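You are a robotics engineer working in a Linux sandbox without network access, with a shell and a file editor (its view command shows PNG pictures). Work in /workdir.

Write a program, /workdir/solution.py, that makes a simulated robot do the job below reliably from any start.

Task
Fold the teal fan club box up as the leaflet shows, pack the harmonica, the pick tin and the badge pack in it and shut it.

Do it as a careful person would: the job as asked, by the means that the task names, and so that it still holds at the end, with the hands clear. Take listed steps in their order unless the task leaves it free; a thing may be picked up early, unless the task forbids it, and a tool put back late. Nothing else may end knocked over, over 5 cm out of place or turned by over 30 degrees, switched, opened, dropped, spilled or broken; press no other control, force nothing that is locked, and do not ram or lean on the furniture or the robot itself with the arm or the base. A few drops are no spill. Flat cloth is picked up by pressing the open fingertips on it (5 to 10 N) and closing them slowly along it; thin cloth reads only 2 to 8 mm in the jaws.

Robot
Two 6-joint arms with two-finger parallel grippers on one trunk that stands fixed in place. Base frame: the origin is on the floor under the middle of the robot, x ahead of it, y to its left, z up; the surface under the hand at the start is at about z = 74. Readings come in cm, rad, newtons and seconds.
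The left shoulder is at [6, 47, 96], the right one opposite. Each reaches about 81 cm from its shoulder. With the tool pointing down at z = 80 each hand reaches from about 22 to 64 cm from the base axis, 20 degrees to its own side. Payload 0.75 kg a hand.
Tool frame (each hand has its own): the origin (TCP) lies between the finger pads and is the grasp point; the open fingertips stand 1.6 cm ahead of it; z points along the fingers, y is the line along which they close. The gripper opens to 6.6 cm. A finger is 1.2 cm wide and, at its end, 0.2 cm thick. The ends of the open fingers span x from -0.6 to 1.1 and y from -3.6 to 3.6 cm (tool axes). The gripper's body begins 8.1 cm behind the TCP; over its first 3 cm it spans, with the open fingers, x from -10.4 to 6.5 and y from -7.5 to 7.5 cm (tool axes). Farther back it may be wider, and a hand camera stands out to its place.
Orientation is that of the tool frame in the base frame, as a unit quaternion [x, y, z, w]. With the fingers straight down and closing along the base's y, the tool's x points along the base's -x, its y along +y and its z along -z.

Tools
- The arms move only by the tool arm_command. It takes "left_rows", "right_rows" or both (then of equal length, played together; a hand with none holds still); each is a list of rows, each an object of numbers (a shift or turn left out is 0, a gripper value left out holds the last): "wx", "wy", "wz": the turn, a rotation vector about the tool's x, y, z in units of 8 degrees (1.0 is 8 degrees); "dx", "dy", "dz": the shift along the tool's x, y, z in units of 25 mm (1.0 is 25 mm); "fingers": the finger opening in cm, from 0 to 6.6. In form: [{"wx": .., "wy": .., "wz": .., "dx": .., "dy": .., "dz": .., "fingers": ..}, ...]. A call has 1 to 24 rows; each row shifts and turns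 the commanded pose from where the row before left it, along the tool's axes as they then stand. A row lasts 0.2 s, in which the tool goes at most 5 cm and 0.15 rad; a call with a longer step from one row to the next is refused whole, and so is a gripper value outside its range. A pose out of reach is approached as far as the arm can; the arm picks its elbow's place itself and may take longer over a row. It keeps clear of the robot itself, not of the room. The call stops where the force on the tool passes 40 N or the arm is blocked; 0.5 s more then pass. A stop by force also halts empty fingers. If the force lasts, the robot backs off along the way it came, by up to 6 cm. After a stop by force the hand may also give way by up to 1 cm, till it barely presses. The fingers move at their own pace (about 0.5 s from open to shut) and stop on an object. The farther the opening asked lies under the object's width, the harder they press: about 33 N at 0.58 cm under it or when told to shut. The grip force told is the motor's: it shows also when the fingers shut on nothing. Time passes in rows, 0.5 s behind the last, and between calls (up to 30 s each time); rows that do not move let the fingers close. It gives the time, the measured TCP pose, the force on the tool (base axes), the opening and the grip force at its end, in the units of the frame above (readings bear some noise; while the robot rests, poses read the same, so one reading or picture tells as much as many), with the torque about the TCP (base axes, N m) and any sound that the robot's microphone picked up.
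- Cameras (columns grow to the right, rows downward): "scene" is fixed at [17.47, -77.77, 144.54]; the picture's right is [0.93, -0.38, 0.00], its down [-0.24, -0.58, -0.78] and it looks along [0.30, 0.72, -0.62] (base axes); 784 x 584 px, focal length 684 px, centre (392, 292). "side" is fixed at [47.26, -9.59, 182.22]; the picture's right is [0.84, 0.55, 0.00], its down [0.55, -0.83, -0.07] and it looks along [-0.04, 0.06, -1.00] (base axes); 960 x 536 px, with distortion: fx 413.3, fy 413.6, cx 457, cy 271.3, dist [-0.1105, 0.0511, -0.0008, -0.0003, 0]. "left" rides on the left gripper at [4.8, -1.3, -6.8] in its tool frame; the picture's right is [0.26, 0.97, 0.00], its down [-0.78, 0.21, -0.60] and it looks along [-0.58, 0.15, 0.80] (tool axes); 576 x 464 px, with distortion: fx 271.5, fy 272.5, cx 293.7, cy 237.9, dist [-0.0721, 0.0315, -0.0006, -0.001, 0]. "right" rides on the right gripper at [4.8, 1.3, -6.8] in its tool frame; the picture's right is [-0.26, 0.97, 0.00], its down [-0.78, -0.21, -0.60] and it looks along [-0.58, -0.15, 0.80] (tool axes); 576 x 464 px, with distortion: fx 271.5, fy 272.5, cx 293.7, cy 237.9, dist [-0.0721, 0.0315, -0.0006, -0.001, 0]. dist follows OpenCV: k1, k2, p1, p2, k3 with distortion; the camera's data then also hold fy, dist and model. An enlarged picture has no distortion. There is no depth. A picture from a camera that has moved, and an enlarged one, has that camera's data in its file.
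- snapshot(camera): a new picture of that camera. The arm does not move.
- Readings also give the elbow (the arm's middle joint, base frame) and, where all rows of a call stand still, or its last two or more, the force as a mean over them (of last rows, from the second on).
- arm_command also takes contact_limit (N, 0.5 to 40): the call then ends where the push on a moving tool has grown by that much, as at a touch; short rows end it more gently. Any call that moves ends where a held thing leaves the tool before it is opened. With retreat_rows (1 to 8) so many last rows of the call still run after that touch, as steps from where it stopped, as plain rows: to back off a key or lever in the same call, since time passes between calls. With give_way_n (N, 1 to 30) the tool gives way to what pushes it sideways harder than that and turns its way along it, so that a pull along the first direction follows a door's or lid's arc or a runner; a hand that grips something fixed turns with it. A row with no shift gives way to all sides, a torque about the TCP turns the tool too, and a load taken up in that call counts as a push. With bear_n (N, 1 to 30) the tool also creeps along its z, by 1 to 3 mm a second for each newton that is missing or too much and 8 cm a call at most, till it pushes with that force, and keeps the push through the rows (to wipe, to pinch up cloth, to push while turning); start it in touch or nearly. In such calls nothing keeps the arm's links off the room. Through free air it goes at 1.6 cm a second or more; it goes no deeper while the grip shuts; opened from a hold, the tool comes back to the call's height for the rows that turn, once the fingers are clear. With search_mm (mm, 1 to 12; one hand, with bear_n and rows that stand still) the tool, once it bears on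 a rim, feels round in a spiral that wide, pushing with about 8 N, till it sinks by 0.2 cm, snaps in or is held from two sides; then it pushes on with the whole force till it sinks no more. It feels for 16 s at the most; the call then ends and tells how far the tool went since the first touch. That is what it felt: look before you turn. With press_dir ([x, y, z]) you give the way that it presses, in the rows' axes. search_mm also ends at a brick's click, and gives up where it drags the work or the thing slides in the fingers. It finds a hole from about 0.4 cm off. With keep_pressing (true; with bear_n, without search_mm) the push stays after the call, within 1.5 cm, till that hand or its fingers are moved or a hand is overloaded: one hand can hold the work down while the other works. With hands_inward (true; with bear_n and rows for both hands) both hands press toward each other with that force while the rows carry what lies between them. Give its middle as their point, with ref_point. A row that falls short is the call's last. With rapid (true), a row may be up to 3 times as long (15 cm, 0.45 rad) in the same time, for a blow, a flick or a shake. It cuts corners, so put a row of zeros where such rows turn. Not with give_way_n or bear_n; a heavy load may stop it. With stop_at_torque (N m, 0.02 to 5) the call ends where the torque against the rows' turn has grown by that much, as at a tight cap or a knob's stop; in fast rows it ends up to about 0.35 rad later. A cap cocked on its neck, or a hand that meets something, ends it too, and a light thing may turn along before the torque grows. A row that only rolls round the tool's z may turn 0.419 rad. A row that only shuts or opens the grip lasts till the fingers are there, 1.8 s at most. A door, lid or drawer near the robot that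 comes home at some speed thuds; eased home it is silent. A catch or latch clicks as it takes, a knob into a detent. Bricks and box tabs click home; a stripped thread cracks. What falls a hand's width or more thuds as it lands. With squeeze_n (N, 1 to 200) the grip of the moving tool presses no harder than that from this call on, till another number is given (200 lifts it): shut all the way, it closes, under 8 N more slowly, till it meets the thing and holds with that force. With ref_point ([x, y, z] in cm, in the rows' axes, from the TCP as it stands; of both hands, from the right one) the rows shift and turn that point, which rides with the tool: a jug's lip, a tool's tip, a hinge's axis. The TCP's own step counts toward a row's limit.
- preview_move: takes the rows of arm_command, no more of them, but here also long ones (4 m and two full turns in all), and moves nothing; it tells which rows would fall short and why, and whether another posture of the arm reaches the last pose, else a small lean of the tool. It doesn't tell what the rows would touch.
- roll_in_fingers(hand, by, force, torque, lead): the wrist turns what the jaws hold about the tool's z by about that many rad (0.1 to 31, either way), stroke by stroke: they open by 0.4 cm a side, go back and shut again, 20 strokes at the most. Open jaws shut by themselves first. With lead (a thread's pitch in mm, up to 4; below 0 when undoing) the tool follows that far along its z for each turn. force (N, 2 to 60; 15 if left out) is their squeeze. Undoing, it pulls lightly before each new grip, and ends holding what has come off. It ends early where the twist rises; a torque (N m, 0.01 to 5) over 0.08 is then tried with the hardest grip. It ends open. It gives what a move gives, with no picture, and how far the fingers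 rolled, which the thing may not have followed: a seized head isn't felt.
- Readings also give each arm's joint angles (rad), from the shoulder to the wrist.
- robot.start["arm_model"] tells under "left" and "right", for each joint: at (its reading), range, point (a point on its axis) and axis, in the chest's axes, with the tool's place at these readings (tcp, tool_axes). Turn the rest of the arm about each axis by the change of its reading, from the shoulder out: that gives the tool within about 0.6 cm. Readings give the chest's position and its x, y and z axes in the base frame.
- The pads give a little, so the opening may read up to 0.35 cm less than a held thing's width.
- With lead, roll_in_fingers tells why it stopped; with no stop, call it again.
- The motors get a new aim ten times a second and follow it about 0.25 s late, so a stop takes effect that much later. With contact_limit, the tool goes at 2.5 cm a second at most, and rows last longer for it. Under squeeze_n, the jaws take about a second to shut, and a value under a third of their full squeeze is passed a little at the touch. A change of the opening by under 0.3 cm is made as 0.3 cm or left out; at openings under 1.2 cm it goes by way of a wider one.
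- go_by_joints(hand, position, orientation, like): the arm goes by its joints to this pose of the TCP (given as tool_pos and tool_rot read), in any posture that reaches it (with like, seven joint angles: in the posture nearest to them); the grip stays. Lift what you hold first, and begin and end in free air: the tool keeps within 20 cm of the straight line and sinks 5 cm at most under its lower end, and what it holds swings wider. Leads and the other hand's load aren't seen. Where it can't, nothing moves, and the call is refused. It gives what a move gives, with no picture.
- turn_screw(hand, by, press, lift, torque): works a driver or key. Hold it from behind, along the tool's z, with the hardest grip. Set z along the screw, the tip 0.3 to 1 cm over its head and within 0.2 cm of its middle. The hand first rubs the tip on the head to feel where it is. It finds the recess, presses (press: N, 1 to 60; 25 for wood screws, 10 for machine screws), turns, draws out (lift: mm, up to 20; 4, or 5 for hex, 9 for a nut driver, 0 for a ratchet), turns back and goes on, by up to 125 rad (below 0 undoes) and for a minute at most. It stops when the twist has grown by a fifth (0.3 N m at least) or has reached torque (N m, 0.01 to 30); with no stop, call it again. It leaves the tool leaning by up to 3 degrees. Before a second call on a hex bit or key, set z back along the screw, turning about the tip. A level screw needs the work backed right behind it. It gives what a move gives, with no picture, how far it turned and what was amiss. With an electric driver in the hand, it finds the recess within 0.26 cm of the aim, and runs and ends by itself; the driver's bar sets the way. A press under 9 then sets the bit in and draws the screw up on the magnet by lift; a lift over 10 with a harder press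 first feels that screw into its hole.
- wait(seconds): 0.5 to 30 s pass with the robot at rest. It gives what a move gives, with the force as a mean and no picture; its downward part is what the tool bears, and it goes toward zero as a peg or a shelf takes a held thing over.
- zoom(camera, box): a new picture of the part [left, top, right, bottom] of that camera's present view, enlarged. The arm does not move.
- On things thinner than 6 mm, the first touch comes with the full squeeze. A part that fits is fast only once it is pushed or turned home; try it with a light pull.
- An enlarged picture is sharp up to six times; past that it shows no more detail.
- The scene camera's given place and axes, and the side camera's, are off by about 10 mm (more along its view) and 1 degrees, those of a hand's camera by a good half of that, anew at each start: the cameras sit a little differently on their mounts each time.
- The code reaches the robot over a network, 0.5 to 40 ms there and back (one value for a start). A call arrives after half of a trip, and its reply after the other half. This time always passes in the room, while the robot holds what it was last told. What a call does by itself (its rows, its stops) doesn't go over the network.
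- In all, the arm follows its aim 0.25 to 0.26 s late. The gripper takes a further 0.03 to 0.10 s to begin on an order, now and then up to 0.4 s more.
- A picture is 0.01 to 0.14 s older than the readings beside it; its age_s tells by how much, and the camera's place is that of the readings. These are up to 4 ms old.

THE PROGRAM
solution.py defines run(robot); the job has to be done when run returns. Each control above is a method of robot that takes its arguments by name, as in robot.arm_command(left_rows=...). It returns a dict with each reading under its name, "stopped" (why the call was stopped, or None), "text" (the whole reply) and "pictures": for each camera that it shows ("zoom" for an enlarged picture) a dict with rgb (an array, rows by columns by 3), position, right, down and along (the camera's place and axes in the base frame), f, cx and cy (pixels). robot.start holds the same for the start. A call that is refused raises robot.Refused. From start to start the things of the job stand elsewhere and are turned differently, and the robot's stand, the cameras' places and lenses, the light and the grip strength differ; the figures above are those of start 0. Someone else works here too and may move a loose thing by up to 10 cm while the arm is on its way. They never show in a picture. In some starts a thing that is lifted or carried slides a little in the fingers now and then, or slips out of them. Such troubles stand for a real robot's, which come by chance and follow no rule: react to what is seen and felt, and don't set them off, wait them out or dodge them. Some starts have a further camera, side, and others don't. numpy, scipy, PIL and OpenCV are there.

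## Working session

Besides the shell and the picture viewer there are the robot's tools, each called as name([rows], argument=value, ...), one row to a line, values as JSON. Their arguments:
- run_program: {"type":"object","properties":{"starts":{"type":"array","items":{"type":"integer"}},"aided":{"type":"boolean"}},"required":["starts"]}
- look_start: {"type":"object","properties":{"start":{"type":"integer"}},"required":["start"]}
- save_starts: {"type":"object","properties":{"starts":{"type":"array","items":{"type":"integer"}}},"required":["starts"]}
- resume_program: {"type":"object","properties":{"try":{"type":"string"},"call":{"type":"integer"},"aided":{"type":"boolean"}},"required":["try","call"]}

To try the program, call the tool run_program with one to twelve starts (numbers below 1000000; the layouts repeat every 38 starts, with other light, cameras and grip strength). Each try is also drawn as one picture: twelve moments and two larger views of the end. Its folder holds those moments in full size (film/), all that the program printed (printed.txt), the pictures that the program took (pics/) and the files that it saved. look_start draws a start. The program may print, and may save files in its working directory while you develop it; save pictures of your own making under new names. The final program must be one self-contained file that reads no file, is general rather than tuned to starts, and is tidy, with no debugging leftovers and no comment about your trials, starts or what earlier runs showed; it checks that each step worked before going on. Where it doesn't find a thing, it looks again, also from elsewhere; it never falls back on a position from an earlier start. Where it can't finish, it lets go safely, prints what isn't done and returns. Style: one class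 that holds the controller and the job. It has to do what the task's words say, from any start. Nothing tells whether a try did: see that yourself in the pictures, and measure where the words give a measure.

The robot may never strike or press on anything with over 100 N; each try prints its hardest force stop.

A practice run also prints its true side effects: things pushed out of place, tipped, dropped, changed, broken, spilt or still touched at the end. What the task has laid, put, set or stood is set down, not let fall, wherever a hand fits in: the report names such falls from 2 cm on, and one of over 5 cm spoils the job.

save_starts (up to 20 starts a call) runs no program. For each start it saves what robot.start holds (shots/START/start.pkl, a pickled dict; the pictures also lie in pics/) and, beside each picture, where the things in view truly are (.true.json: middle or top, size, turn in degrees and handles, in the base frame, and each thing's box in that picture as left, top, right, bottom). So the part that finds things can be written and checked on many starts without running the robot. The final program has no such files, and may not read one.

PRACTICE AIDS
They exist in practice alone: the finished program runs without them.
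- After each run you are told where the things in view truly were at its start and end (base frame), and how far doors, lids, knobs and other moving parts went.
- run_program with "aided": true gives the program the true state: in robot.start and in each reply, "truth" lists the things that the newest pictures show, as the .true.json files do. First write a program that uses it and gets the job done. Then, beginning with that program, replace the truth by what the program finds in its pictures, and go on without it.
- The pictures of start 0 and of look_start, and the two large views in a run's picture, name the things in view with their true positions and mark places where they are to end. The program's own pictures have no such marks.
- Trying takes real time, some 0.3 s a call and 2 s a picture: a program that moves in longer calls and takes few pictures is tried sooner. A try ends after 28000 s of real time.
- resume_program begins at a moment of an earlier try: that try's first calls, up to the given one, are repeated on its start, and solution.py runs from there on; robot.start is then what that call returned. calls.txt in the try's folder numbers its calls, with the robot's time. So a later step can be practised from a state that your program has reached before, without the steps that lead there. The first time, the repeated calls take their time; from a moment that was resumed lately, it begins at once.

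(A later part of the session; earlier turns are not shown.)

```bash
cd /workdir; ls; wc -l src/*.py; cat src/a_geom.py
```

```text
dev
pics
runs
shots
solution.py
src
src_v1
start0
  335 src/a_geom.py
  438 src/b_core.py
  370 src/c_job.py
 1143 total
"""Fold the teal mailer box as its leaflet shows, pack the three gifts and shut the lid.

Lengths are in cm and fold angles in degrees.  The box frame has its origin in the middle
of the floor panel: u points to the far side, v to the front wall, w up.
"""
import itertools

import cv2
import numpy as np
from scipy.ndimage import gaussian_filter1d
from scipy.spatial.transform import Rotation

TABLE = 74.0
HALF = 0.15  # half the card's thickness
HANDS = ("left", "right")
OPEN = 6.6
TIP = 1.6  # the fingertips' lead over the TCP
DOWN = np.diag([-1.0, 1.0, -1.0])
X, Y, Z = np.eye(3)
SIGN = {"far": 1, "near": -1, "front": 1, "back": -1}


class Trouble(Exception):
    """A step could not be done."""


class Hitch(Trouble):
    """Something went otherwise than planned; the step may be tried again."""


# ---------------------------------------------------------------- geometry

def unit(v):
    v = np.asarray(v, float)
    return v / np.linalg.norm(v)


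def turn(vector):
    """Rotation matrix of a rotation vector in radians."""
    return cv2.Rodrigues(np.asarray(vector, float))[0]


def rot(axis, degrees):
    return turn(unit(axis) * np.radians(degrees))


def rotvec(matrix):
    return Rotation.from_matrix(matrix).as_rotvec()


def frame(rotation=np.eye(3), origin=(0, 0, 0)):
    pose = np.eye(4)
    pose[:3, :3], pose[:3, 3] = rotation, origin
    return pose


def about(point, rotation):
    return frame(rotation, point - rotation @ point)


def inverse(pose):
    return frame(pose[:3, :3].T, -pose[:3, :3].T @ pose[:3, 3])


def carry(pose, points):
    return np.asarray(points, float) @ pose[:3, :3].T + pose[:3, 3]


def twist(six):
    return frame(turn(six[3:]), six[:3])


def polar(degrees):
    return np.array([np.cos(np.radians(degrees)), np.sin(np.radians(degrees))])


def wrap(degrees):
    return (degrees + 180) % 360 - 180


def within(polygon, points):
    a, b = polygon, np.roll(polygon, -1, 0)
    x, y = points[:, :1], points[:, 1:2]
    cut = (b[:, 0] - a[:, 0]) * (y - a[:, 1]) / (b[:, 1] - a[:, 1] + 1e-12) + a[:, 0]
    return (((a[:, 1] > y) != (b[:, 1] > y)) & (x < cut)).sum(1) % 2 == 1


def attitude(lean, spin):
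    """Tool axes: fingers down, spun about the vertical, then leant so that they point along lean."""
    return turn(np.radians([lean[1], -lean[0], 0])) @ rot(Z, spin) @ DOWN


def lean_and_spin(rotation):
    along = rotation[:, 2]
    size = np.hypot(*along[:2])
    lean = along[:2] / max(size, 1e-9) * np.degrees(np.arctan2(size, -along[2]))
    upright = turn(np.radians([-lean[1], lean[0], 0])) @ rotation
    return lean, np.degrees(np.arctan2(-upright[0, 1], upright[1, 1]))


# ---------------------------------------------------------------- the blank

def make_panels():
    """Name -> (parent, point on the crease, crease axis, anticlockwise outline when flat)."""
    def mirrored(half):
        return half + [(-u, v) for u, v in half[::-1]]

    panels = {
        "floor": (None, (0, 0), (1, 0), mirrored([(8.15, -8.66), (8.15, 8.66)])),
        "front": ("floor", (0, 8.66), (1, 0), mirrored([(8.15, 8.66), (8.15, 13.66)])),
        "top": ("front", (0, 13.66), (1, 0), mirrored([(7.82, 13.66), (7.82, 14.32)])),
        "inner": ("top", (0, 14.32), (1, 0), mirrored(
            [(7.82, 14.32), (7.57, 19.1), (6.15, 19.1), (5.95, 19.4), (2.95, 19.4), (2.75, 19.1)])),
        "back": ("floor", (0, -8.66), (-1, 0), mirrored([(8.15, -13.66), (8.15, -8.66)])),
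        "lid": ("back", (0, -13.66), (-1, 0), mirrored([(7.82, -29.8), (7.82, -13.66)])),
        "flap": ("lid", (0, -29.8), (-1, 0), mirrored([(6.05, -33.95), (7.2, -29.8)])),
    }
    for name, sign in (("near", -1), ("far", 1)):
        parts = {
            "": ("floor", (8.15, 0), (0, -sign), [(8.15, -8.33), (13.15, -8.33), (13.15, 8.33), (8.15, 8.33)]),
            " front ear": (name, (0, 8.33), (1, 0),
                           [(8.45, 8.33), (12.98, 8.33), (12.98, 12.15), (12.0, 14.26), (8.45, 14.26)]),
            " back ear": (name, (0, -8.33), (-1, 0),
                          [(8.45, -14.14), (11.98, -14.14), (12.98, -12.1), (12.98, -8.33), (8.45, -8.33)]),
            " wing": ("lid", (7.82, 0), (0, -sign), [(7.82, -29.1), (11.87, -27.6), (11.87, -18.8), (10.92, -16.95),
                                                     (9.83, -15.47), (8.85, -14.68), (7.82, -14.27)]),
        }
        for part, (parent, (u, v), axis, outline) in parts.items():
            panels[name + part] = (parent, (sign * u, v), axis, [(sign * a, b) for a, b in outline][::sign])
    return {name: (parent, np.array([*point, 0.0]), np.array([*axis, 0.0]), np.array(outline, float))
            for name, (parent, point, axis, outline) in panels.items()}


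PANELS = make_panels()
NAMES = list(PANELS)
CREASES = NAMES[1:]
SEARCHED_WITH = {"front": "inner", "back": "lid"}
SLOTS = [np.array([(u + a * 1.8, 8.0 + b * 0.21) for a, b in ((-1, -1), (-1, 1), (1, 1), (1, -1))])
         for u in (-4.45, 4.45)]


def carried_by(crease, panel):
    return panel is not None and (panel == crease or carried_by(crease, PANELS[panel][0]))


CARRIES = np.array([[carried_by(crease, panel) for panel in NAMES] for crease in CREASES])


def springback(angle):
    """The angle at which a crease comes to rest after being bent that far."""
    return max(0, 0.6 * (angle - 15))


def panel_frames(box, angles):
    frames = {"floor": box}
    for name, angle in zip(CREASES, angles):
        parent, point, axis, _ = PANELS[name]
        frames[name] = frames[parent] @ about(point, rot(axis, angle))
    return np.array([frames[name] for name in NAMES])


def make_edges(step=0.5):
    """Points along all cut edges: panel number, place on the flat blank, direction."""
    outlines = [(k, PANELS[name][3]) for k, name in enumerate(NAMES)] + [(0, slot) for slot in SLOTS]
    panel, place, way = [], [], []
    for k, outline in outlines:
        for a, b in zip(outline, np.roll(outline, -1, 0)):
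            count = int(np.linalg.norm(b - a) / step)
            for share in (np.arange(count) + 0.5) / max(count, 1):
                point, along = a + share * (b - a), unit(b - a)
                beyond = (point + 0.05 * np.array([along[1], -along[0]]))[None]
                crease = any(within(other, beyond)[0] for _, other in outlines[:len(NAMES)])
                in_slot = any(within(slot, beyond)[0] for slot in SLOTS)
                panel.append((k, crease and not in_slot))
                place.append([*point, 0])
                way.append([*along, 0])
    return np.array(panel)[:, 0], np.array(panel)[:, 1] == 1, np.array(place), np.array(way)


EDGE_PANEL, EDGE_IS_CREASE, EDGE_PLACE, EDGE_WAY = make_edges()


def first_hit(frames, eye, rays):
    """How far along each ray the first panel lies, and its number (-1 for none)."""
    depth, which = np.full(len(rays), np.inf), np.full(len(rays), -1)
    for k, pose in enumerate(frames):
        start, way = carry(inverse(pose), eye), rays @ pose[:3, :3]
        for face in (-HALF, HALF):
            reach = (face - start[2]) / np.where(abs(way[:, 2]) < 1e-9, 1e-9, way[:, 2])
            spot = (start + reach[:, None] * way)[:, :2]
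            hit = (reach > 0) & (reach < depth) & within(PANELS[NAMES[k]][3], spot)
            if k == 0:
                hit &= ~within(SLOTS[0], spot) & ~within(SLOTS[1], spot)
            depth[hit], which[hit] = reach[hit], k
    return depth, which


# ---------------------------------------------------------------- pictures

def read_picture(data):
    axes = np.column_stack([data["right"], data["down"], data["along"]])
    return {"rgb": data["rgb"],
            "smooth": cv2.GaussianBlur(data["rgb"].astype("f4"), (0, 0), 0.8),
            "pose": frame(Rotation.from_matrix(axes).as_matrix(), data["position"]),
            "lens": np.array([[data["f"], 0, data["cx"] - 0.5], [0, data.get("fy", data["f"]), data["cy"] - 0.5],
                              [0, 0, 1.0]]),
            "dist": np.array(data.get("dist", np.zeros(5)), float)}


def project(picture, pose, points):
    """Pixels of base-frame points for a camera at pose; far outside the picture for points behind it."""
    local = carry(inverse(pose), points)
    depth = np.maximum(local[..., 2], 1e-3)
    x, y = np.clip(local[..., 0] / depth, -3, 3), np.clip(local[..., 1] / depth, -3, 3)
    k1, k2, p1, p2, k3 = picture["dist"]
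    r = x * x + y * y
    gain = 1 + r * (k1 + r * (k2 + r * k3))
    bent = np.stack([x * gain + 2 * p1 * x * y + p2 * (r + 2 * x * x),
                     y * gain + p1 * (r + 2 * y * y) + 2 * p2 * x * y], -1)
    return np.where(local[..., 2:] > 1, bent * np.diag(picture["lens"])[:2] + picture["lens"][:2, 2], -1e4)


def rays_of(picture, pose, pixels):
    flat = cv2.undistortPoints(np.asarray(pixels, float).reshape(-1, 1, 2), picture["lens"], picture["dist"])
    return np.column_stack([flat.reshape(-1, 2), np.ones(len(flat))]) @ pose[:3, :3].T


def in_view(picture, pixels, margin=3):
    height, width = picture["rgb"].shape[:2]
    return ((pixels > margin) & (pixels < (width - 1 - margin, height - 1 - margin))).all(-1)


def colours_at(picture, pixels):
    return cv2.remap(picture["smooth"], pixels[..., 0].astype("f4"), pixels[..., 1].astype("f4"), cv2.INTER_LINEAR)


def tealness(colours):
    return (colours[..., 1] - colours[..., 0]) / (colours[..., 1] + colours[..., 0] + 12)


def visible_edges(picture, pose, frames, wanted=True):
    """Where the camera sees a teal face end: edge number, point in its panel, pixel, outward normal."""
    own = frames[EDGE_PANEL]

    def placed(local):
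        return np.einsum("nij,nj->ni", own[:, :3, :3], local) + own[:, :3, 3]

    def pixels_of(local):
        return project(picture, pose, placed(local))

    middle = pixels_of(EDGE_PLACE)
    normal = (pixels_of(EDGE_PLACE + 0.05 * EDGE_WAY) - middle)[:, ::-1] * (1, -1)
    normal /= np.linalg.norm(normal, axis=1)[:, None] + 1e-9
    normal *= np.sign(((pixels_of(EDGE_PLACE + 0.05 * np.cross(EDGE_WAY, Z)) - middle) * normal).sum(1))[:, None]
    face = np.sign(((pose[:3, 3] - own[:, :3, 3]) * own[:, :3, 2]).sum(1))
    cut_width = 2 * ((pixels_of(EDGE_PLACE - HALF * face[:, None] * Z) - middle) * normal).sum(1)
    face = np.where(EDGE_IS_CREASE & (cut_width > 0), -face, face)
    cut_width = np.where(EDGE_IS_CREASE, 0, np.maximum(cut_width, 0))
    local = EDGE_PLACE + HALF * face[:, None] * Z
    pixels = pixels_of(local)
    index = np.flatnonzero(in_view(picture, pixels) & normal.any(1) & wanted)
    if len(index):
        beyond = pixels[index] + (cut_width[index, None] + 1) * normal[index]
        depth, behind = first_hit(frames, pose[:3, 3], rays_of(picture, pose, beyond))
        free = depth > carry(inverse(pose), placed(local)[index])[:, 2] + 0.8
        index = index[free & ((behind < 0) | (cut_width[index] > 1.5))]
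    return index, local[index], pixels[index], normal[index]


def best_peak(strength, allowed, steps, reach):
    """For each row, the offset of the strongest allowed peak (nearer ones are favoured) and its height."""
    peak = (strength >= np.roll(strength, 1, 1)) & (strength > np.roll(strength, -1, 1))
    score = np.where(peak & allowed & (abs(steps) <= reach), strength * np.exp(-0.5 * (steps / reach) ** 2), 0)
    rows, k = np.arange(len(score)), np.clip(score.argmax(1), 1, len(steps) - 2)
    a, b, c = strength[rows, k - 1], strength[rows, k], strength[rows, k + 1]
    return steps[k] + 0.25 * (a - c) / np.minimum(a - 2 * b + c, -1e-6), score.max(1)


def match_outline(picture, pixels, normals, reach):
    """Search along each normal for the end of the teal: found, offset."""
    steps = np.arange(-np.max(reach) - 6, np.max(reach) + 6.01, 0.5)
    colours = colours_at(picture, pixels[:, None] + steps[None, :, None] * normals[:, None])
    red, teal = colours[..., 0], tealness(colours)
    inside, red_inside = np.roll(teal, 4, 1), np.roll(red, 4, 1)
    tan_outside = np.max([(np.roll(teal, -k, 1) < 0.5 * inside) & (np.roll(red, -k, 1) > 1.05 * red_inside)
                          for k in (2, 4, 7)], 0)
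    fall = np.gradient(gaussian_filter1d(red - colours[..., 1], 1.0, axis=1), axis=1)
    offset, score = best_peak(fall, (inside > 0.1) & tan_outside, steps, np.reshape(reach, (-1, 1)))
    return score > 1, offset


def edge_votes(picture, pixels, normals):
    """How well the picture bears out these edges."""
    if len(pixels) == 0:
        return 0
    found = match_outline(picture, pixels, normals, 4.0)[0]
    inside = colours_at(picture, (pixels - 5 * normals)[None])[0]
    return np.where(found, 1, -0.3 * (tealness(inside) > 0.1) - (tealness(inside) < -0.06) * (inside[:, 0] > 70)).sum()


def agreement(picture, pixels, normals):
    """How many of these edge points the picture shows, and how many it belies."""
    if len(pixels) == 0:
        return 0, 0
    found = match_outline(picture, pixels, normals, 3.0)[0]
    inside, outside = (teal_evidence(colours_at(picture, (pixels + k * normals)[None])[0]) for k in (-4, 8))
    return found.sum(), (~found & ((inside < 0) | (inside + outside == 2))).sum()


MAP_ORIGIN, MAP_CELL, MAP_SHAPE = np.array([0.0, -80.0]), 0.5, (200, 280)
MAP_XY = MAP_ORIGIN + MAP_CELL * np.dstack(np.meshgrid(*map(np.arange, MAP_SHAPE), indexing="ij"))


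def from_above(picture, pose, height, places=MAP_XY):
    """The picture's colours on a level grid; black where it shows nothing."""
    points = np.dstack([places, np.full(places.shape[:2], height)])
    return colours_at(picture, project(picture, pose, points))


def teal_evidence(colours):
    """1 for the card's teal, -1 for anything else that is bright, 0 for the robot and for shade."""
    teal = tealness(colours)
    return (teal > 0.12) * 1.0 - ((teal < -0.04) & (colours[..., 0] > 60))


def silhouette_score(evidence, corners, view, yaw):
    """For each cell of a map, how well the box fits there; corners are its panels', view is the line of sight."""
    half = 90
    mask = np.zeros((2 * half + 1,) * 2, "u1")
    for panel in corners:
        turned = panel @ rot(Z, yaw).T
        cells = (turned - turned[:, 2:] * view / view[2])[:, :2] / MAP_CELL + half
        cv2.fillPoly(mask, [np.round(cells[:, ::-1]).astype("i4")], 1)
    template = 2.0 * mask - cv2.dilate(mask, np.ones((13, 13), "u1"))
    return cv2.filter2D(evidence, -1, template / mask.sum(), borderType=cv2.BORDER_CONSTANT)
```

```bash
cd /workdir; cat src/b_core.py
```

```text
# Layout of the estimate: box (x, y, yaw), fold angles, joint and camera-mount errors of each
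# arm, errors of the fixed cameras, and the jitter of the newest picture.
BOX, FOLDS = slice(0, 3), slice(3, 17)
ERRORS = {"left": slice(17, 29), "right": slice(29, 41), "scene": slice(41, 47), "side": slice(47, 53)}
JITTER = slice(53, 59)
ARM_SPREAD = [0.015, 0.015, 0.015, 0.05, 0.05, 0.05] + [0.45] * 3 + [0.01] * 3
FIXED_SPREAD = [1.2, 1.2, 2.0, 0.018, 0.018, 0.018]
JITTER_SPREAD = np.array([0.04] * 3 + [0.002] * 3)
JOINTS = [0, 1, 3, 4, 5, 6]
STIFFNESS = np.array([60, 240, 260, 70, 300, 30])  # of the joints, N m per rad
# Silhouette of a finger in the tool frame (y from its inner tip), as straight pieces.
FINGER_LINES = np.array([[(1.32, 1.34, -0.9), (0.8, 0.2, 1.67)], [(0.55, 0.01, 1.67), (-0.17, 0.0, 1.67)],
                         [(-0.17, 0.0, 1.67), (-1.11, 0.26, -0.9)]])


class BoxPacker:
    def __init__(self, robot):
        self.robot = robot
        self.reading = robot.start
        self.arms = {}
        for hand in HANDS:
            model = robot.start["arm_model"][hand]
            self.arms[hand] = {
                "rest": np.array(model["at"])[JOINTS],
                "range": np.array(model["range"])[JOINTS],
                "points": np.array(model["point"])[JOINTS] + robot.start["chest position"],
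                "axes": np.array([unit(model["axis"][k]) for k in JOINTS]),
                "tool": frame(Rotation.from_matrix(np.transpose(model["tool_axes"])).as_matrix(),
                              np.add(model["tcp"], robot.start["chest position"]))}
        self.mount = {hand: inverse(self.read_pose(hand)) @ read_picture(robot.start["pictures"][hand])["pose"]
                      for hand in HANDS}
        self.command = {hand: self.read_pose(hand) for hand in HANDS}
        self.aim = {hand: self.read_joints(hand) for hand in HANDS}
        self.slack = {hand: np.zeros(6) for hand in HANDS}
        self.learnt = {hand: np.zeros((2, 6)) for hand in HANDS}
        self.fixed_cameras = [name for name in ("scene", "side") if name in robot.start["pictures"]]
        self.holding = dict.fromkeys(HANDS)
        self.shown = 0
        self.state = np.zeros(59)
        self.state[BOX] = 40, -12, 0
        self.cover = np.diag(np.square([3, 3, 4] + [0.3] * 14 + ARM_SPREAD * 2 + FIXED_SPREAD * 2 + [1] * 6))

    # ------------------------------------------------------------ kinematics

    def read_pose(self, hand):
        return frame(Rotation.from_quat(self.reading[hand + "_tool_rot"]).as_matrix(),
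                     self.reading[hand + "_tool_pos"])

    def read_joints(self, hand):
        return np.array(self.reading[hand + "_joint angles"])[JOINTS]

    def forward(self, hand, joints):
        """Tool pose and Jacobian at these joint angles."""
        arm, chain, points, axes = self.arms[hand], np.eye(4), [], []
        for point, axis, angle in zip(arm["points"], arm["axes"], joints - arm["rest"]):
            points.append(carry(chain, point))
            axes.append(chain[:3, :3] @ axis)
            chain = chain @ about(point, turn(axis * angle))
        tool = chain @ arm["tool"]
        return tool, np.hstack([np.cross(axes, tool[:3, 3] - points), axes]).T

    def solve(self, hand, pose, seed):
        """Joint angles near seed that reach pose, or None."""
        joints = seed.copy()
        for _ in range(30):
            tool, jacobian = self.forward(hand, joints)
            miss = np.r_[pose[:3, 3] - tool[:3, 3], rotvec(pose[:3, :3] @ tool[:3, :3].T)]
            if abs(miss[:3]).max() < 0.002 and abs(miss[3:]).max() < 1e-4:
                return joints
            step = np.linalg.lstsq(jacobian, miss, rcond=None)[0]
            joints += step * min(1, 0.4 / abs(step).max())
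            joints[2] = max(joints[2], 0.2)
        return None

    def joint_errors(self, hand):
        return self.state[ERRORS[hand]][:6]

    def tool(self, hand):
        """Where the tool truly is."""
        joints = self.read_joints(hand)
        return (self.forward(hand, joints + self.joint_errors(hand))[0] @ inverse(self.forward(hand, joints)[0])
                @ self.read_pose(hand))

    def posture(self, hand, pose):
        """True joint angles for pose with the elbow up and the wrist unflipped, or None if out of range."""
        arm = self.arms[hand]
        wrist = carry(pose, [0, 0, -20]) - arm["points"][1]
        home = arm["points"][4] - arm["points"][1]
        swing = np.radians(wrap(np.degrees(np.arctan2(wrist[1], wrist[0]) - np.arctan2(home[1], home[0]))))
        seed = np.array([arm["rest"][0] + swing * arm["axes"][0, 2], 0.6, 1.2, 0, 1.3, 0])
        start = self.forward(hand, seed)[0]
        seed[5] += np.radians(wrap(lean_and_spin(pose[:3, :3])[1] - lean_and_spin(start[:3, :3])[1])) \
            * np.sign(arm["axes"][5, 2])
        joints = self.solve(hand, pose, seed)
        if joints is None:
            return None
        joints[5] = np.radians(wrap(np.degrees(joints[5])))
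        return joints if self.in_range(hand, joints, 0.12) and joints[2] > 0.4 else None

    def in_range(self, hand, joints, margin):
        low, high = self.arms[hand]["range"].T
        return ((joints - self.joint_errors(hand) > low + margin) & (joints - self.joint_errors(hand) < high - margin)).all()

    # ------------------------------------------------------------ motion

    def play(self, rows, **options):
        """Send rows ({hand: list}) in calls of at most 24."""
        count = max(map(len, rows.values()))
        for first in range(0, count, 24):
            part = {hand + "_rows": (some + [{"dx": 0}] * (count - len(some)))[first:first + 24]
                    for hand, some in rows.items()}
            self.reading = self.robot.arm_command(**part, **options)
            if self.reading["stopped"]:
                self.after_stop()
                return False
            if "out of reach" in self.reading["text"]:
                raise Hitch("a pose was out of reach")
        return True

    def after_stop(self):
        """A stop makes both arms hold where they are: take note, and let a hand that pins the box bear on again."""
        holding, self.holding = self.holding, dict.fromkeys(HANDS)
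        for hand in HANDS:
            self.aim[hand], self.slack[hand] = self.read_joints(hand), np.zeros(6)
            self.command[hand] = self.forward(hand, self.aim[hand] + self.softness(hand, self.aim[hand]).mean(0))[0]
        for hand, hold in holding.items():
            if hold:
                self.pin(hand, *hold)

    def rows_to(self, hand, joints):
        """Rows that take the commanded pose to these read joint angles."""
        goal, rows = self.forward(hand, joints)[0], []
        whole = inverse(self.command[hand]) @ goal
        count = int(max(np.linalg.norm(whole[:3, 3]) / 4.9, np.linalg.norm(rotvec(whole[:3, :3])) / 0.148)) + 1
        for left in range(count, 0, -1):
            rest = inverse(self.command[hand]) @ goal
            shift, spin = rest[:3, 3] / left, rotvec(rest[:3, :3]) / left
            rows.append(dict(zip(("dx", "dy", "dz", "wx", "wy", "wz"), map(float, np.r_[shift / 2.5, np.degrees(spin) / 8]))))
            self.command[hand] = self.command[hand] @ twist(np.r_[shift, spin])
        return rows

    def trace(self, hand, poses, pace):
        """True joint angles, one set a row, along straight lines through poses."""
        joints = self.aim[hand] + self.joint_errors(hand)
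        last, track = self.forward(hand, joints)[0], []
        for pose in poses:
            (lean_a, spin_a), (lean_b, spin_b) = lean_and_spin(last[:3, :3]), lean_and_spin(pose[:3, :3])
            spin = wrap(spin_b - spin_a)
            limit = self.arms[hand]["range"][5, 1]
            end = self.posture(hand, pose)
            if end is not None and abs(end[5] - joints[5] - np.radians(spin) * np.sign(self.arms[hand]["axes"][5, 2])) > limit:
                spin -= 360 * np.sign(spin)
            swing = np.radians(np.hypot(np.linalg.norm(lean_b - lean_a), spin))
            count = int(max(np.linalg.norm(pose[:3, 3] - last[:3, 3]) / pace, swing / min(0.13, 0.08 * pace))) + 1
            for share in np.arange(1, count + 1) / count:
                step = frame(attitude(lean_a + share * (lean_b - lean_a), spin_a + share * spin),
                             last[:3, 3] + share * (pose[:3, 3] - last[:3, 3]))
                joints = self.solve(hand, step, joints)
                if joints is None or not self.in_range(hand, joints, 0.03):
                    raise Hitch(f"the {hand} hand cannot reach {np.round(step[:3, 3], 1)}")
                track.append(joints)
            last = pose
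        return track

    def softness(self, hand, joints):
        """The lead that each joint needs over its aim while it turns down, and while it turns up."""
        wrist = carry(self.forward(hand, joints)[0], [0, 0, -14]) - self.arms[hand]["points"][1]
        load = np.hypot(*wrist[:2]) / 50
        sag = np.radians([0, -1.0 * load, -0.45, 0, -0.05, 0])
        drag = np.radians([0.16, 0.35 + 0.45 * load, 0.36, 0.12, 0.18, 0.15])
        return np.array([sag - drag, sag + drag]) + self.learnt[hand]

    def rows_at(self, hand, joints, force=np.zeros(3)):
        """Rows to these read joint angles, led for friction and for a force (N, base axes) to be exerted."""
        self.aim[hand] = joints
        low, high = self.softness(hand, joints)
        lead = (low + high + self.slack[hand] * (high - low)) / 2
        lead += self.forward(hand, joints)[1][:3].T @ force / 100 / STIFFNESS
        return self.rows_to(hand, joints + lead)

    def rows_for(self, hand, poses, pace=3.0, fingers=None, force=np.zeros(3)):
        """Rows through true poses."""
        rows = []
        for joints in self.trace(hand, poses, pace):
            joints = joints - self.joint_errors(hand)
            self.slack[hand] = np.clip(self.slack[hand] + (joints - self.aim[hand]) / np.radians(0.12), -1, 1)
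            rows += self.rows_at(hand, joints, force)
        if fingers is not None:
            rows[0]["fingers"] = float(fingers)
        return rows

    def move(self, hand, poses, pace=3.0, fingers=None, rest=0, press=0, push=(0, 0), may_stop=False, **options):
        """Go through poses, bearing down with press newtons and along u, v with push."""
        self.holding[hand] = None
        rows = self.rows_for(hand, poses, pace, fingers, self.box()[:3, :3] @ [*push, -press])
        arrived = self.play({hand: rows + [{"dx": 0}] * rest}, **options)
        if not arrived and not may_stop:
            raise Hitch(f"the {hand} hand was stopped")
        return arrived

    def pin(self, hand, pose, press):
        if not self.move(hand, [pose], 0.5, rest=1, press=press, may_stop=True):
            press *= 0.7
            self.move(hand, [pose], 0.5, rest=1, press=press)
        self.holding[hand] = pose, press

    def lag(self, hand):
        """From the TCP to its aim, in base axes."""
        return self.forward(hand, self.aim[hand])[0][:3, 3] - self.read_pose(hand)[:3, 3]

    def settle(self, hand, tolerance=0.1):
        """In free air, work off what friction has left between the tool and its aim."""
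        for _ in range(4):
            if np.linalg.norm(self.lag(hand)) < tolerance:
                break
            miss = self.aim[hand] - self.read_joints(hand)
            self.learnt[hand] += 0.8 * miss * [self.slack[hand] == -1, self.slack[hand] == 1]
            self.slack[hand] = np.where(abs(miss) > 0.001, np.sign(miss), self.slack[hand])
            self.play({hand: self.rows_at(hand, self.aim[hand]) + [{"dx": 0}]})

    def synchronise(self, hand):
        """In free air, make the robot's commanded pose a known one."""
        self.aim[hand], self.slack[hand] = self.read_joints(hand), np.zeros(6)
        self.learnt[hand] = np.zeros((2, 6))
        pose = self.forward(hand, self.aim[hand] + self.softness(hand, self.aim[hand]).mean(0))[0]
        self.reading = self.robot.go_by_joints(hand=hand, position=pose[:3, 3].tolist(),
                                               orientation=Rotation.from_matrix(pose[:3, :3]).as_quat().tolist())
        self.command[hand] = pose

    def grip(self, hand, opening, rows=3, **options):
        self.play({hand: [{"fingers": float(opening)}] * rows}, **options)

    def width(self, hand):
        return self.reading[hand + "_grip_width"]

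    def squeeze(self, hand):
        return self.reading[hand + "_grasp_force"]

    # ------------------------------------------------------------ the estimate

    def box(self, state=None):
        x, y, yaw = (self.state if state is None else state)[BOX]
        return frame(rot(Z, yaw), (x, y, TABLE + HALF))

    def fold(self, name):
        return self.state[3 + CREASES.index(name)]

    def frames(self, state=None):
        state = self.state if state is None else state
        return panel_frames(self.box(state), state[FOLDS])

    def forget(self, index, spread, value=None):
        """Widen one entry of the estimate, after something may have moved it."""
        self.cover[index, index] += spread ** 2
        if value is not None:
            self.state[index] = value

    def expect(self, name, angle, spread):
        k = 3 + CREASES.index(name)
        self.cover[k], self.cover[:, k] = 0, 0
        self.forget(k, spread, angle)

    def doubt(self, name):
        k = 3 + CREASES.index(name)
        return np.sqrt(self.cover[k, k])

    def loosen_box(self, shift, yaw):
        for index, spread in enumerate((shift, shift, yaw)):
            self.forget(index, spread)

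    def camera(self, picture, state=None):
        """Where the camera of this picture truly was."""
        state = self.state if state is None else state
        name, pose = picture["camera"], picture["pose"]
        errors = state[ERRORS[name]]
        if name in HANDS:
            joints = picture["joints"]
            pose = self.forward(name, joints + errors[:6])[0] @ inverse(self.forward(name, joints)[0]) @ pose
        return pose @ twist(errors[-6:])

    def label(self, name, data):
        picture = dict(read_picture(data), camera=name)
        if name in HANDS:
            picture["joints"] = self.read_joints(name)
        return picture

    def snap(self, name):
        return self.label(name, self.robot.snapshot(camera=name)["pictures"][name])

    def slopes(self, picture, state, points, normals, panels):
        """Derivatives, by the state, of where points on the panels fall along the pixel normals."""
        pose = self.camera(picture, state) @ twist(state[JITTER])
        here = project(picture, pose, points)
        pull = np.column_stack([((project(picture, pose, points + 1e-3 * axis) - here) * normals).sum(1) / 1e-3
                                for axis in np.eye(3)])
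        moment = np.cross(points, pull)
        slopes, frames = np.zeros((len(points), len(state))), self.frames(state)
        slopes[:, :2] = pull[:, :2]
        slopes[:, 2] = np.radians(np.cross(points - frames[0, :3, 3], pull)[:, 2])
        for k, name in enumerate(CREASES):
            point, axis = carry(frames[k + 1], PANELS[name][1]), frames[k + 1, :3, :3] @ PANELS[name][2]
            slopes[:, 3 + k] = np.radians(np.cross(points - point, pull) @ axis) * CARRIES[k, panels]
        for k in np.r_[ERRORS[picture["camera"]], JITTER]:
            nudged = state.copy()
            nudged[k] += 1e-5
            change = (self.camera(picture, nudged) @ twist(nudged[JITTER]) @ inverse(pose) - np.eye(4)) / 1e-5
            slopes[:, k] = -pull @ change[:3, 3] - moment @ change[(2, 0, 1), (1, 2, 0)]
        return slopes

    def fit(self, picture, prior, cover, state, wanted):
        """Refine state on the wanted edges.  Gives the state and its covariance."""
        trust = np.linalg.inv(cover)
        for shrink in (1, 0.7, 0.45, 0.3, 0.18, 0.1, 0, 0):
            index, local, pixels, normals = visible_edges(
                picture, self.camera(picture, state) @ twist(state[JITTER]), self.frames(state), wanted)
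            if len(index) < 12:
                return prior, cover
            panels = EDGE_PANEL[index]

            def placed(guess):
                own = self.frames(guess)[panels]
                return np.einsum("nij,nj->ni", own[:, :3, :3], local) + own[:, :3, 3]

            slopes = self.slopes(picture, state, placed(state), normals, panels)
            width = np.sqrt(np.einsum("ni,ij,nj->n", slopes, cover, slopes))
            reach = np.maximum(3.0, shrink * np.minimum(50, 2.2 * width))
            found, offset = match_outline(picture, pixels, normals, reach)
            found &= abs(offset - slopes @ (prior - state)) < 3.5 * width + 2
            if found.sum() < 12:
                return prior, cover
            goal = pixels + offset[:, None] * normals
            for sharpness in (3, 5, 8):
                scale = np.maximum(0.7, reach / sharpness)
                pose = self.camera(picture, state) @ twist(state[JITTER])
                miss = ((project(picture, pose, placed(state)) - goal) * normals).sum(1)
                weight = found / (1 + (miss / scale) ** 2) / (2 * scale) ** 2
                total = trust + slopes.T @ (slopes * weight[:, None])
                state = state - np.linalg.solve(total, slopes.T @ (weight * miss) + trust @ (state - prior))
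        return state, np.linalg.inv(total)

    def search_folds(self, picture, pose, state, group, spreads, wanted):
        """The angles of a group of creases that the picture bears out best, and their votes."""
        entries, step = np.add(group, 3), 1.0 + len(group)
        ranges = [np.arange(max(0, middle - 3 * spread), min(180, middle + 3 * spread), step)
                  for middle, spread in zip(state[entries], spreads)]
        best, guess = (None, -np.inf), state.copy()
        for angles in itertools.product(*ranges):
            guess[entries] = angles
            votes = edge_votes(picture, *visible_edges(picture, pose, self.frames(guess), wanted)[2:])
            votes -= 0.5 * (((guess - state)[entries] / spreads) ** 2).sum()
            if votes > best[1]:
                best = angles, votes
        return best

    def track(self, picture):
        """Fit the estimate to the card's edges in a picture.  False, and no change, if the picture belies it."""
        prior, cover = self.state.copy(), self.cover.copy()
        prior[JITTER], cover[JITTER], cover[:, JITTER] = 0, 0, 0
        cover[JITTER, JITTER] = np.diag(JITTER_SPREAD ** 2)
        spread = np.sqrt(np.diag(cover)[FOLDS])
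        doubtful = spread > 5

        def known():
            return ~CARRIES[doubtful].any(0)[EDGE_PANEL]

        state, new_cover = self.fit(picture, prior, cover, prior, known())
        pose = self.camera(picture, state) @ twist(state[JITTER])
        found_one = False
        for k, name in enumerate(CREASES):
            if not doubtful[k] or CARRIES[:k, k + 1][doubtful[:k]].any():
                continue
            group = [k] + [n for n in range(k + 1, len(CREASES)) if doubtful[n] and CREASES[n] == SEARCHED_WITH.get(name)]
            doubtful[group] = False
            angles, votes = self.search_folds(picture, pose, state, group, spread[group], known() & CARRIES[k][EDGE_PANEL])
            doubtful[group] = votes < 4 * len(group) ** 2
            if not doubtful[k]:
                state, found_one, entries = state.copy(), True, np.add(group, 3)
                state[entries] = prior[entries] = angles
                cover[entries], cover[:, entries] = 0, 0
                cover[entries, entries] = 3 ** 2
        if found_one:
            state, new_cover = self.fit(picture, prior, cover, state, known())
        pose = self.camera(picture, state) @ twist(state[JITTER])
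        self.shown, belied = agreement(picture, *visible_edges(picture, pose, self.frames(state), known())[2:])
        if belied > 8 + 0.5 * self.shown:
            return False
        self.state, self.cover = state, new_cover
        return True

    def sight_fingers(self, picture):
        """Correct the hand camera's mount from where the open fingers show in its picture."""
        hand = picture["camera"]
        shares = np.linspace(0.15, 0.85, 6)[:, None, None]
        way = np.tile(FINGER_LINES[:, 1] - FINGER_LINES[:, 0], (6, 1))
        points = (FINGER_LINES[:, 0] + shares * way[:3]).reshape(-1, 3) + [0, self.reading[hand + "_grip_width"] / 2, 0]
        points, way = np.vstack([points, points * (1, -1, 1)]), np.vstack([way, way * (1, -1, 1)])
        columns = np.r_[ERRORS[hand]][6:]
        prior, trust = self.state.copy(), np.linalg.inv(self.cover)

        def pixels_of(places, errors):
            return project(picture, self.mount[hand] @ twist(errors), places)

        state = prior.copy()
        for reach in (12, 8, 5, 3, 3):
            pixels = pixels_of(points, state[columns])
            normals = (pixels_of(points + 0.01 * way, state[columns]) - pixels)[:, ::-1] * (-1, 1)
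            normals *= (np.sign(points[:, 1]) / np.linalg.norm(normals, axis=1))[:, None]
            steps = np.arange(-reach - 6, reach + 6.01, 0.5)
            green = colours_at(picture, pixels[:, None] + steps[None, :, None] * normals[:, None])[..., 1]
            offset, score = best_peak(np.gradient(gaussian_filter1d(green, 1.0, axis=1), axis=1),
                                      np.roll(green, -4, 1) > 1.5 * np.roll(green, 4, 1), steps, reach)
            if (score > 1).mean() < 0.7:
                return False
            slopes = np.zeros((len(points), len(state)))
            slopes[:, columns] = np.column_stack([((pixels_of(points, state[columns] + 1e-5 * nudge) - pixels)
                                                   * normals).sum(1) / 1e-5 for nudge in np.eye(6)])
            weight = (score > 1) / (1 + (2 * offset / reach) ** 2) / 2.5 ** 2
            total = trust + slopes.T @ (slopes * weight[:, None])
            state = state + np.linalg.solve(total, slopes.T @ (weight * offset) - trust @ (state - prior))
        self.state, self.cover = state, np.linalg.inv(total)
        return True

    def place(self, point, lean=(0, 0), spin=0, part=(0.25, 0, TIP)):
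        """The TCP pose that brings a part of the tool to a point; point, lean and spin are in the box frame."""
        return self.box() @ frame(attitude(lean, spin), point) @ frame(origin=np.negative(part))

    def locate_box(self, pictures, yaws):
        """Find the box, folded as estimated, anywhere on the table."""
        corners = [carry(pose, np.column_stack([PANELS[name][3], np.zeros(len(PANELS[name][3]))]))
                   for name, pose in zip(NAMES, panel_frames(np.eye(4), self.state[FOLDS]))]
        maps = [(teal_evidence(from_above(picture, self.camera(picture), TABLE)),
                 self.box()[:3, 3] - self.camera(picture)[:3, 3]) for picture in pictures]
        scores = np.array([sum(silhouette_score(evidence, corners, view, yaw) for evidence, view in maps) for yaw in yaws])
        best, row, column = np.unravel_index(scores.argmax(), scores.shape)
        self.cover[BOX], self.cover[:, BOX] = 0, 0
        self.state[BOX] = *MAP_XY[row, column], yaws[best]
        self.loosen_box(2.5, 4)
```

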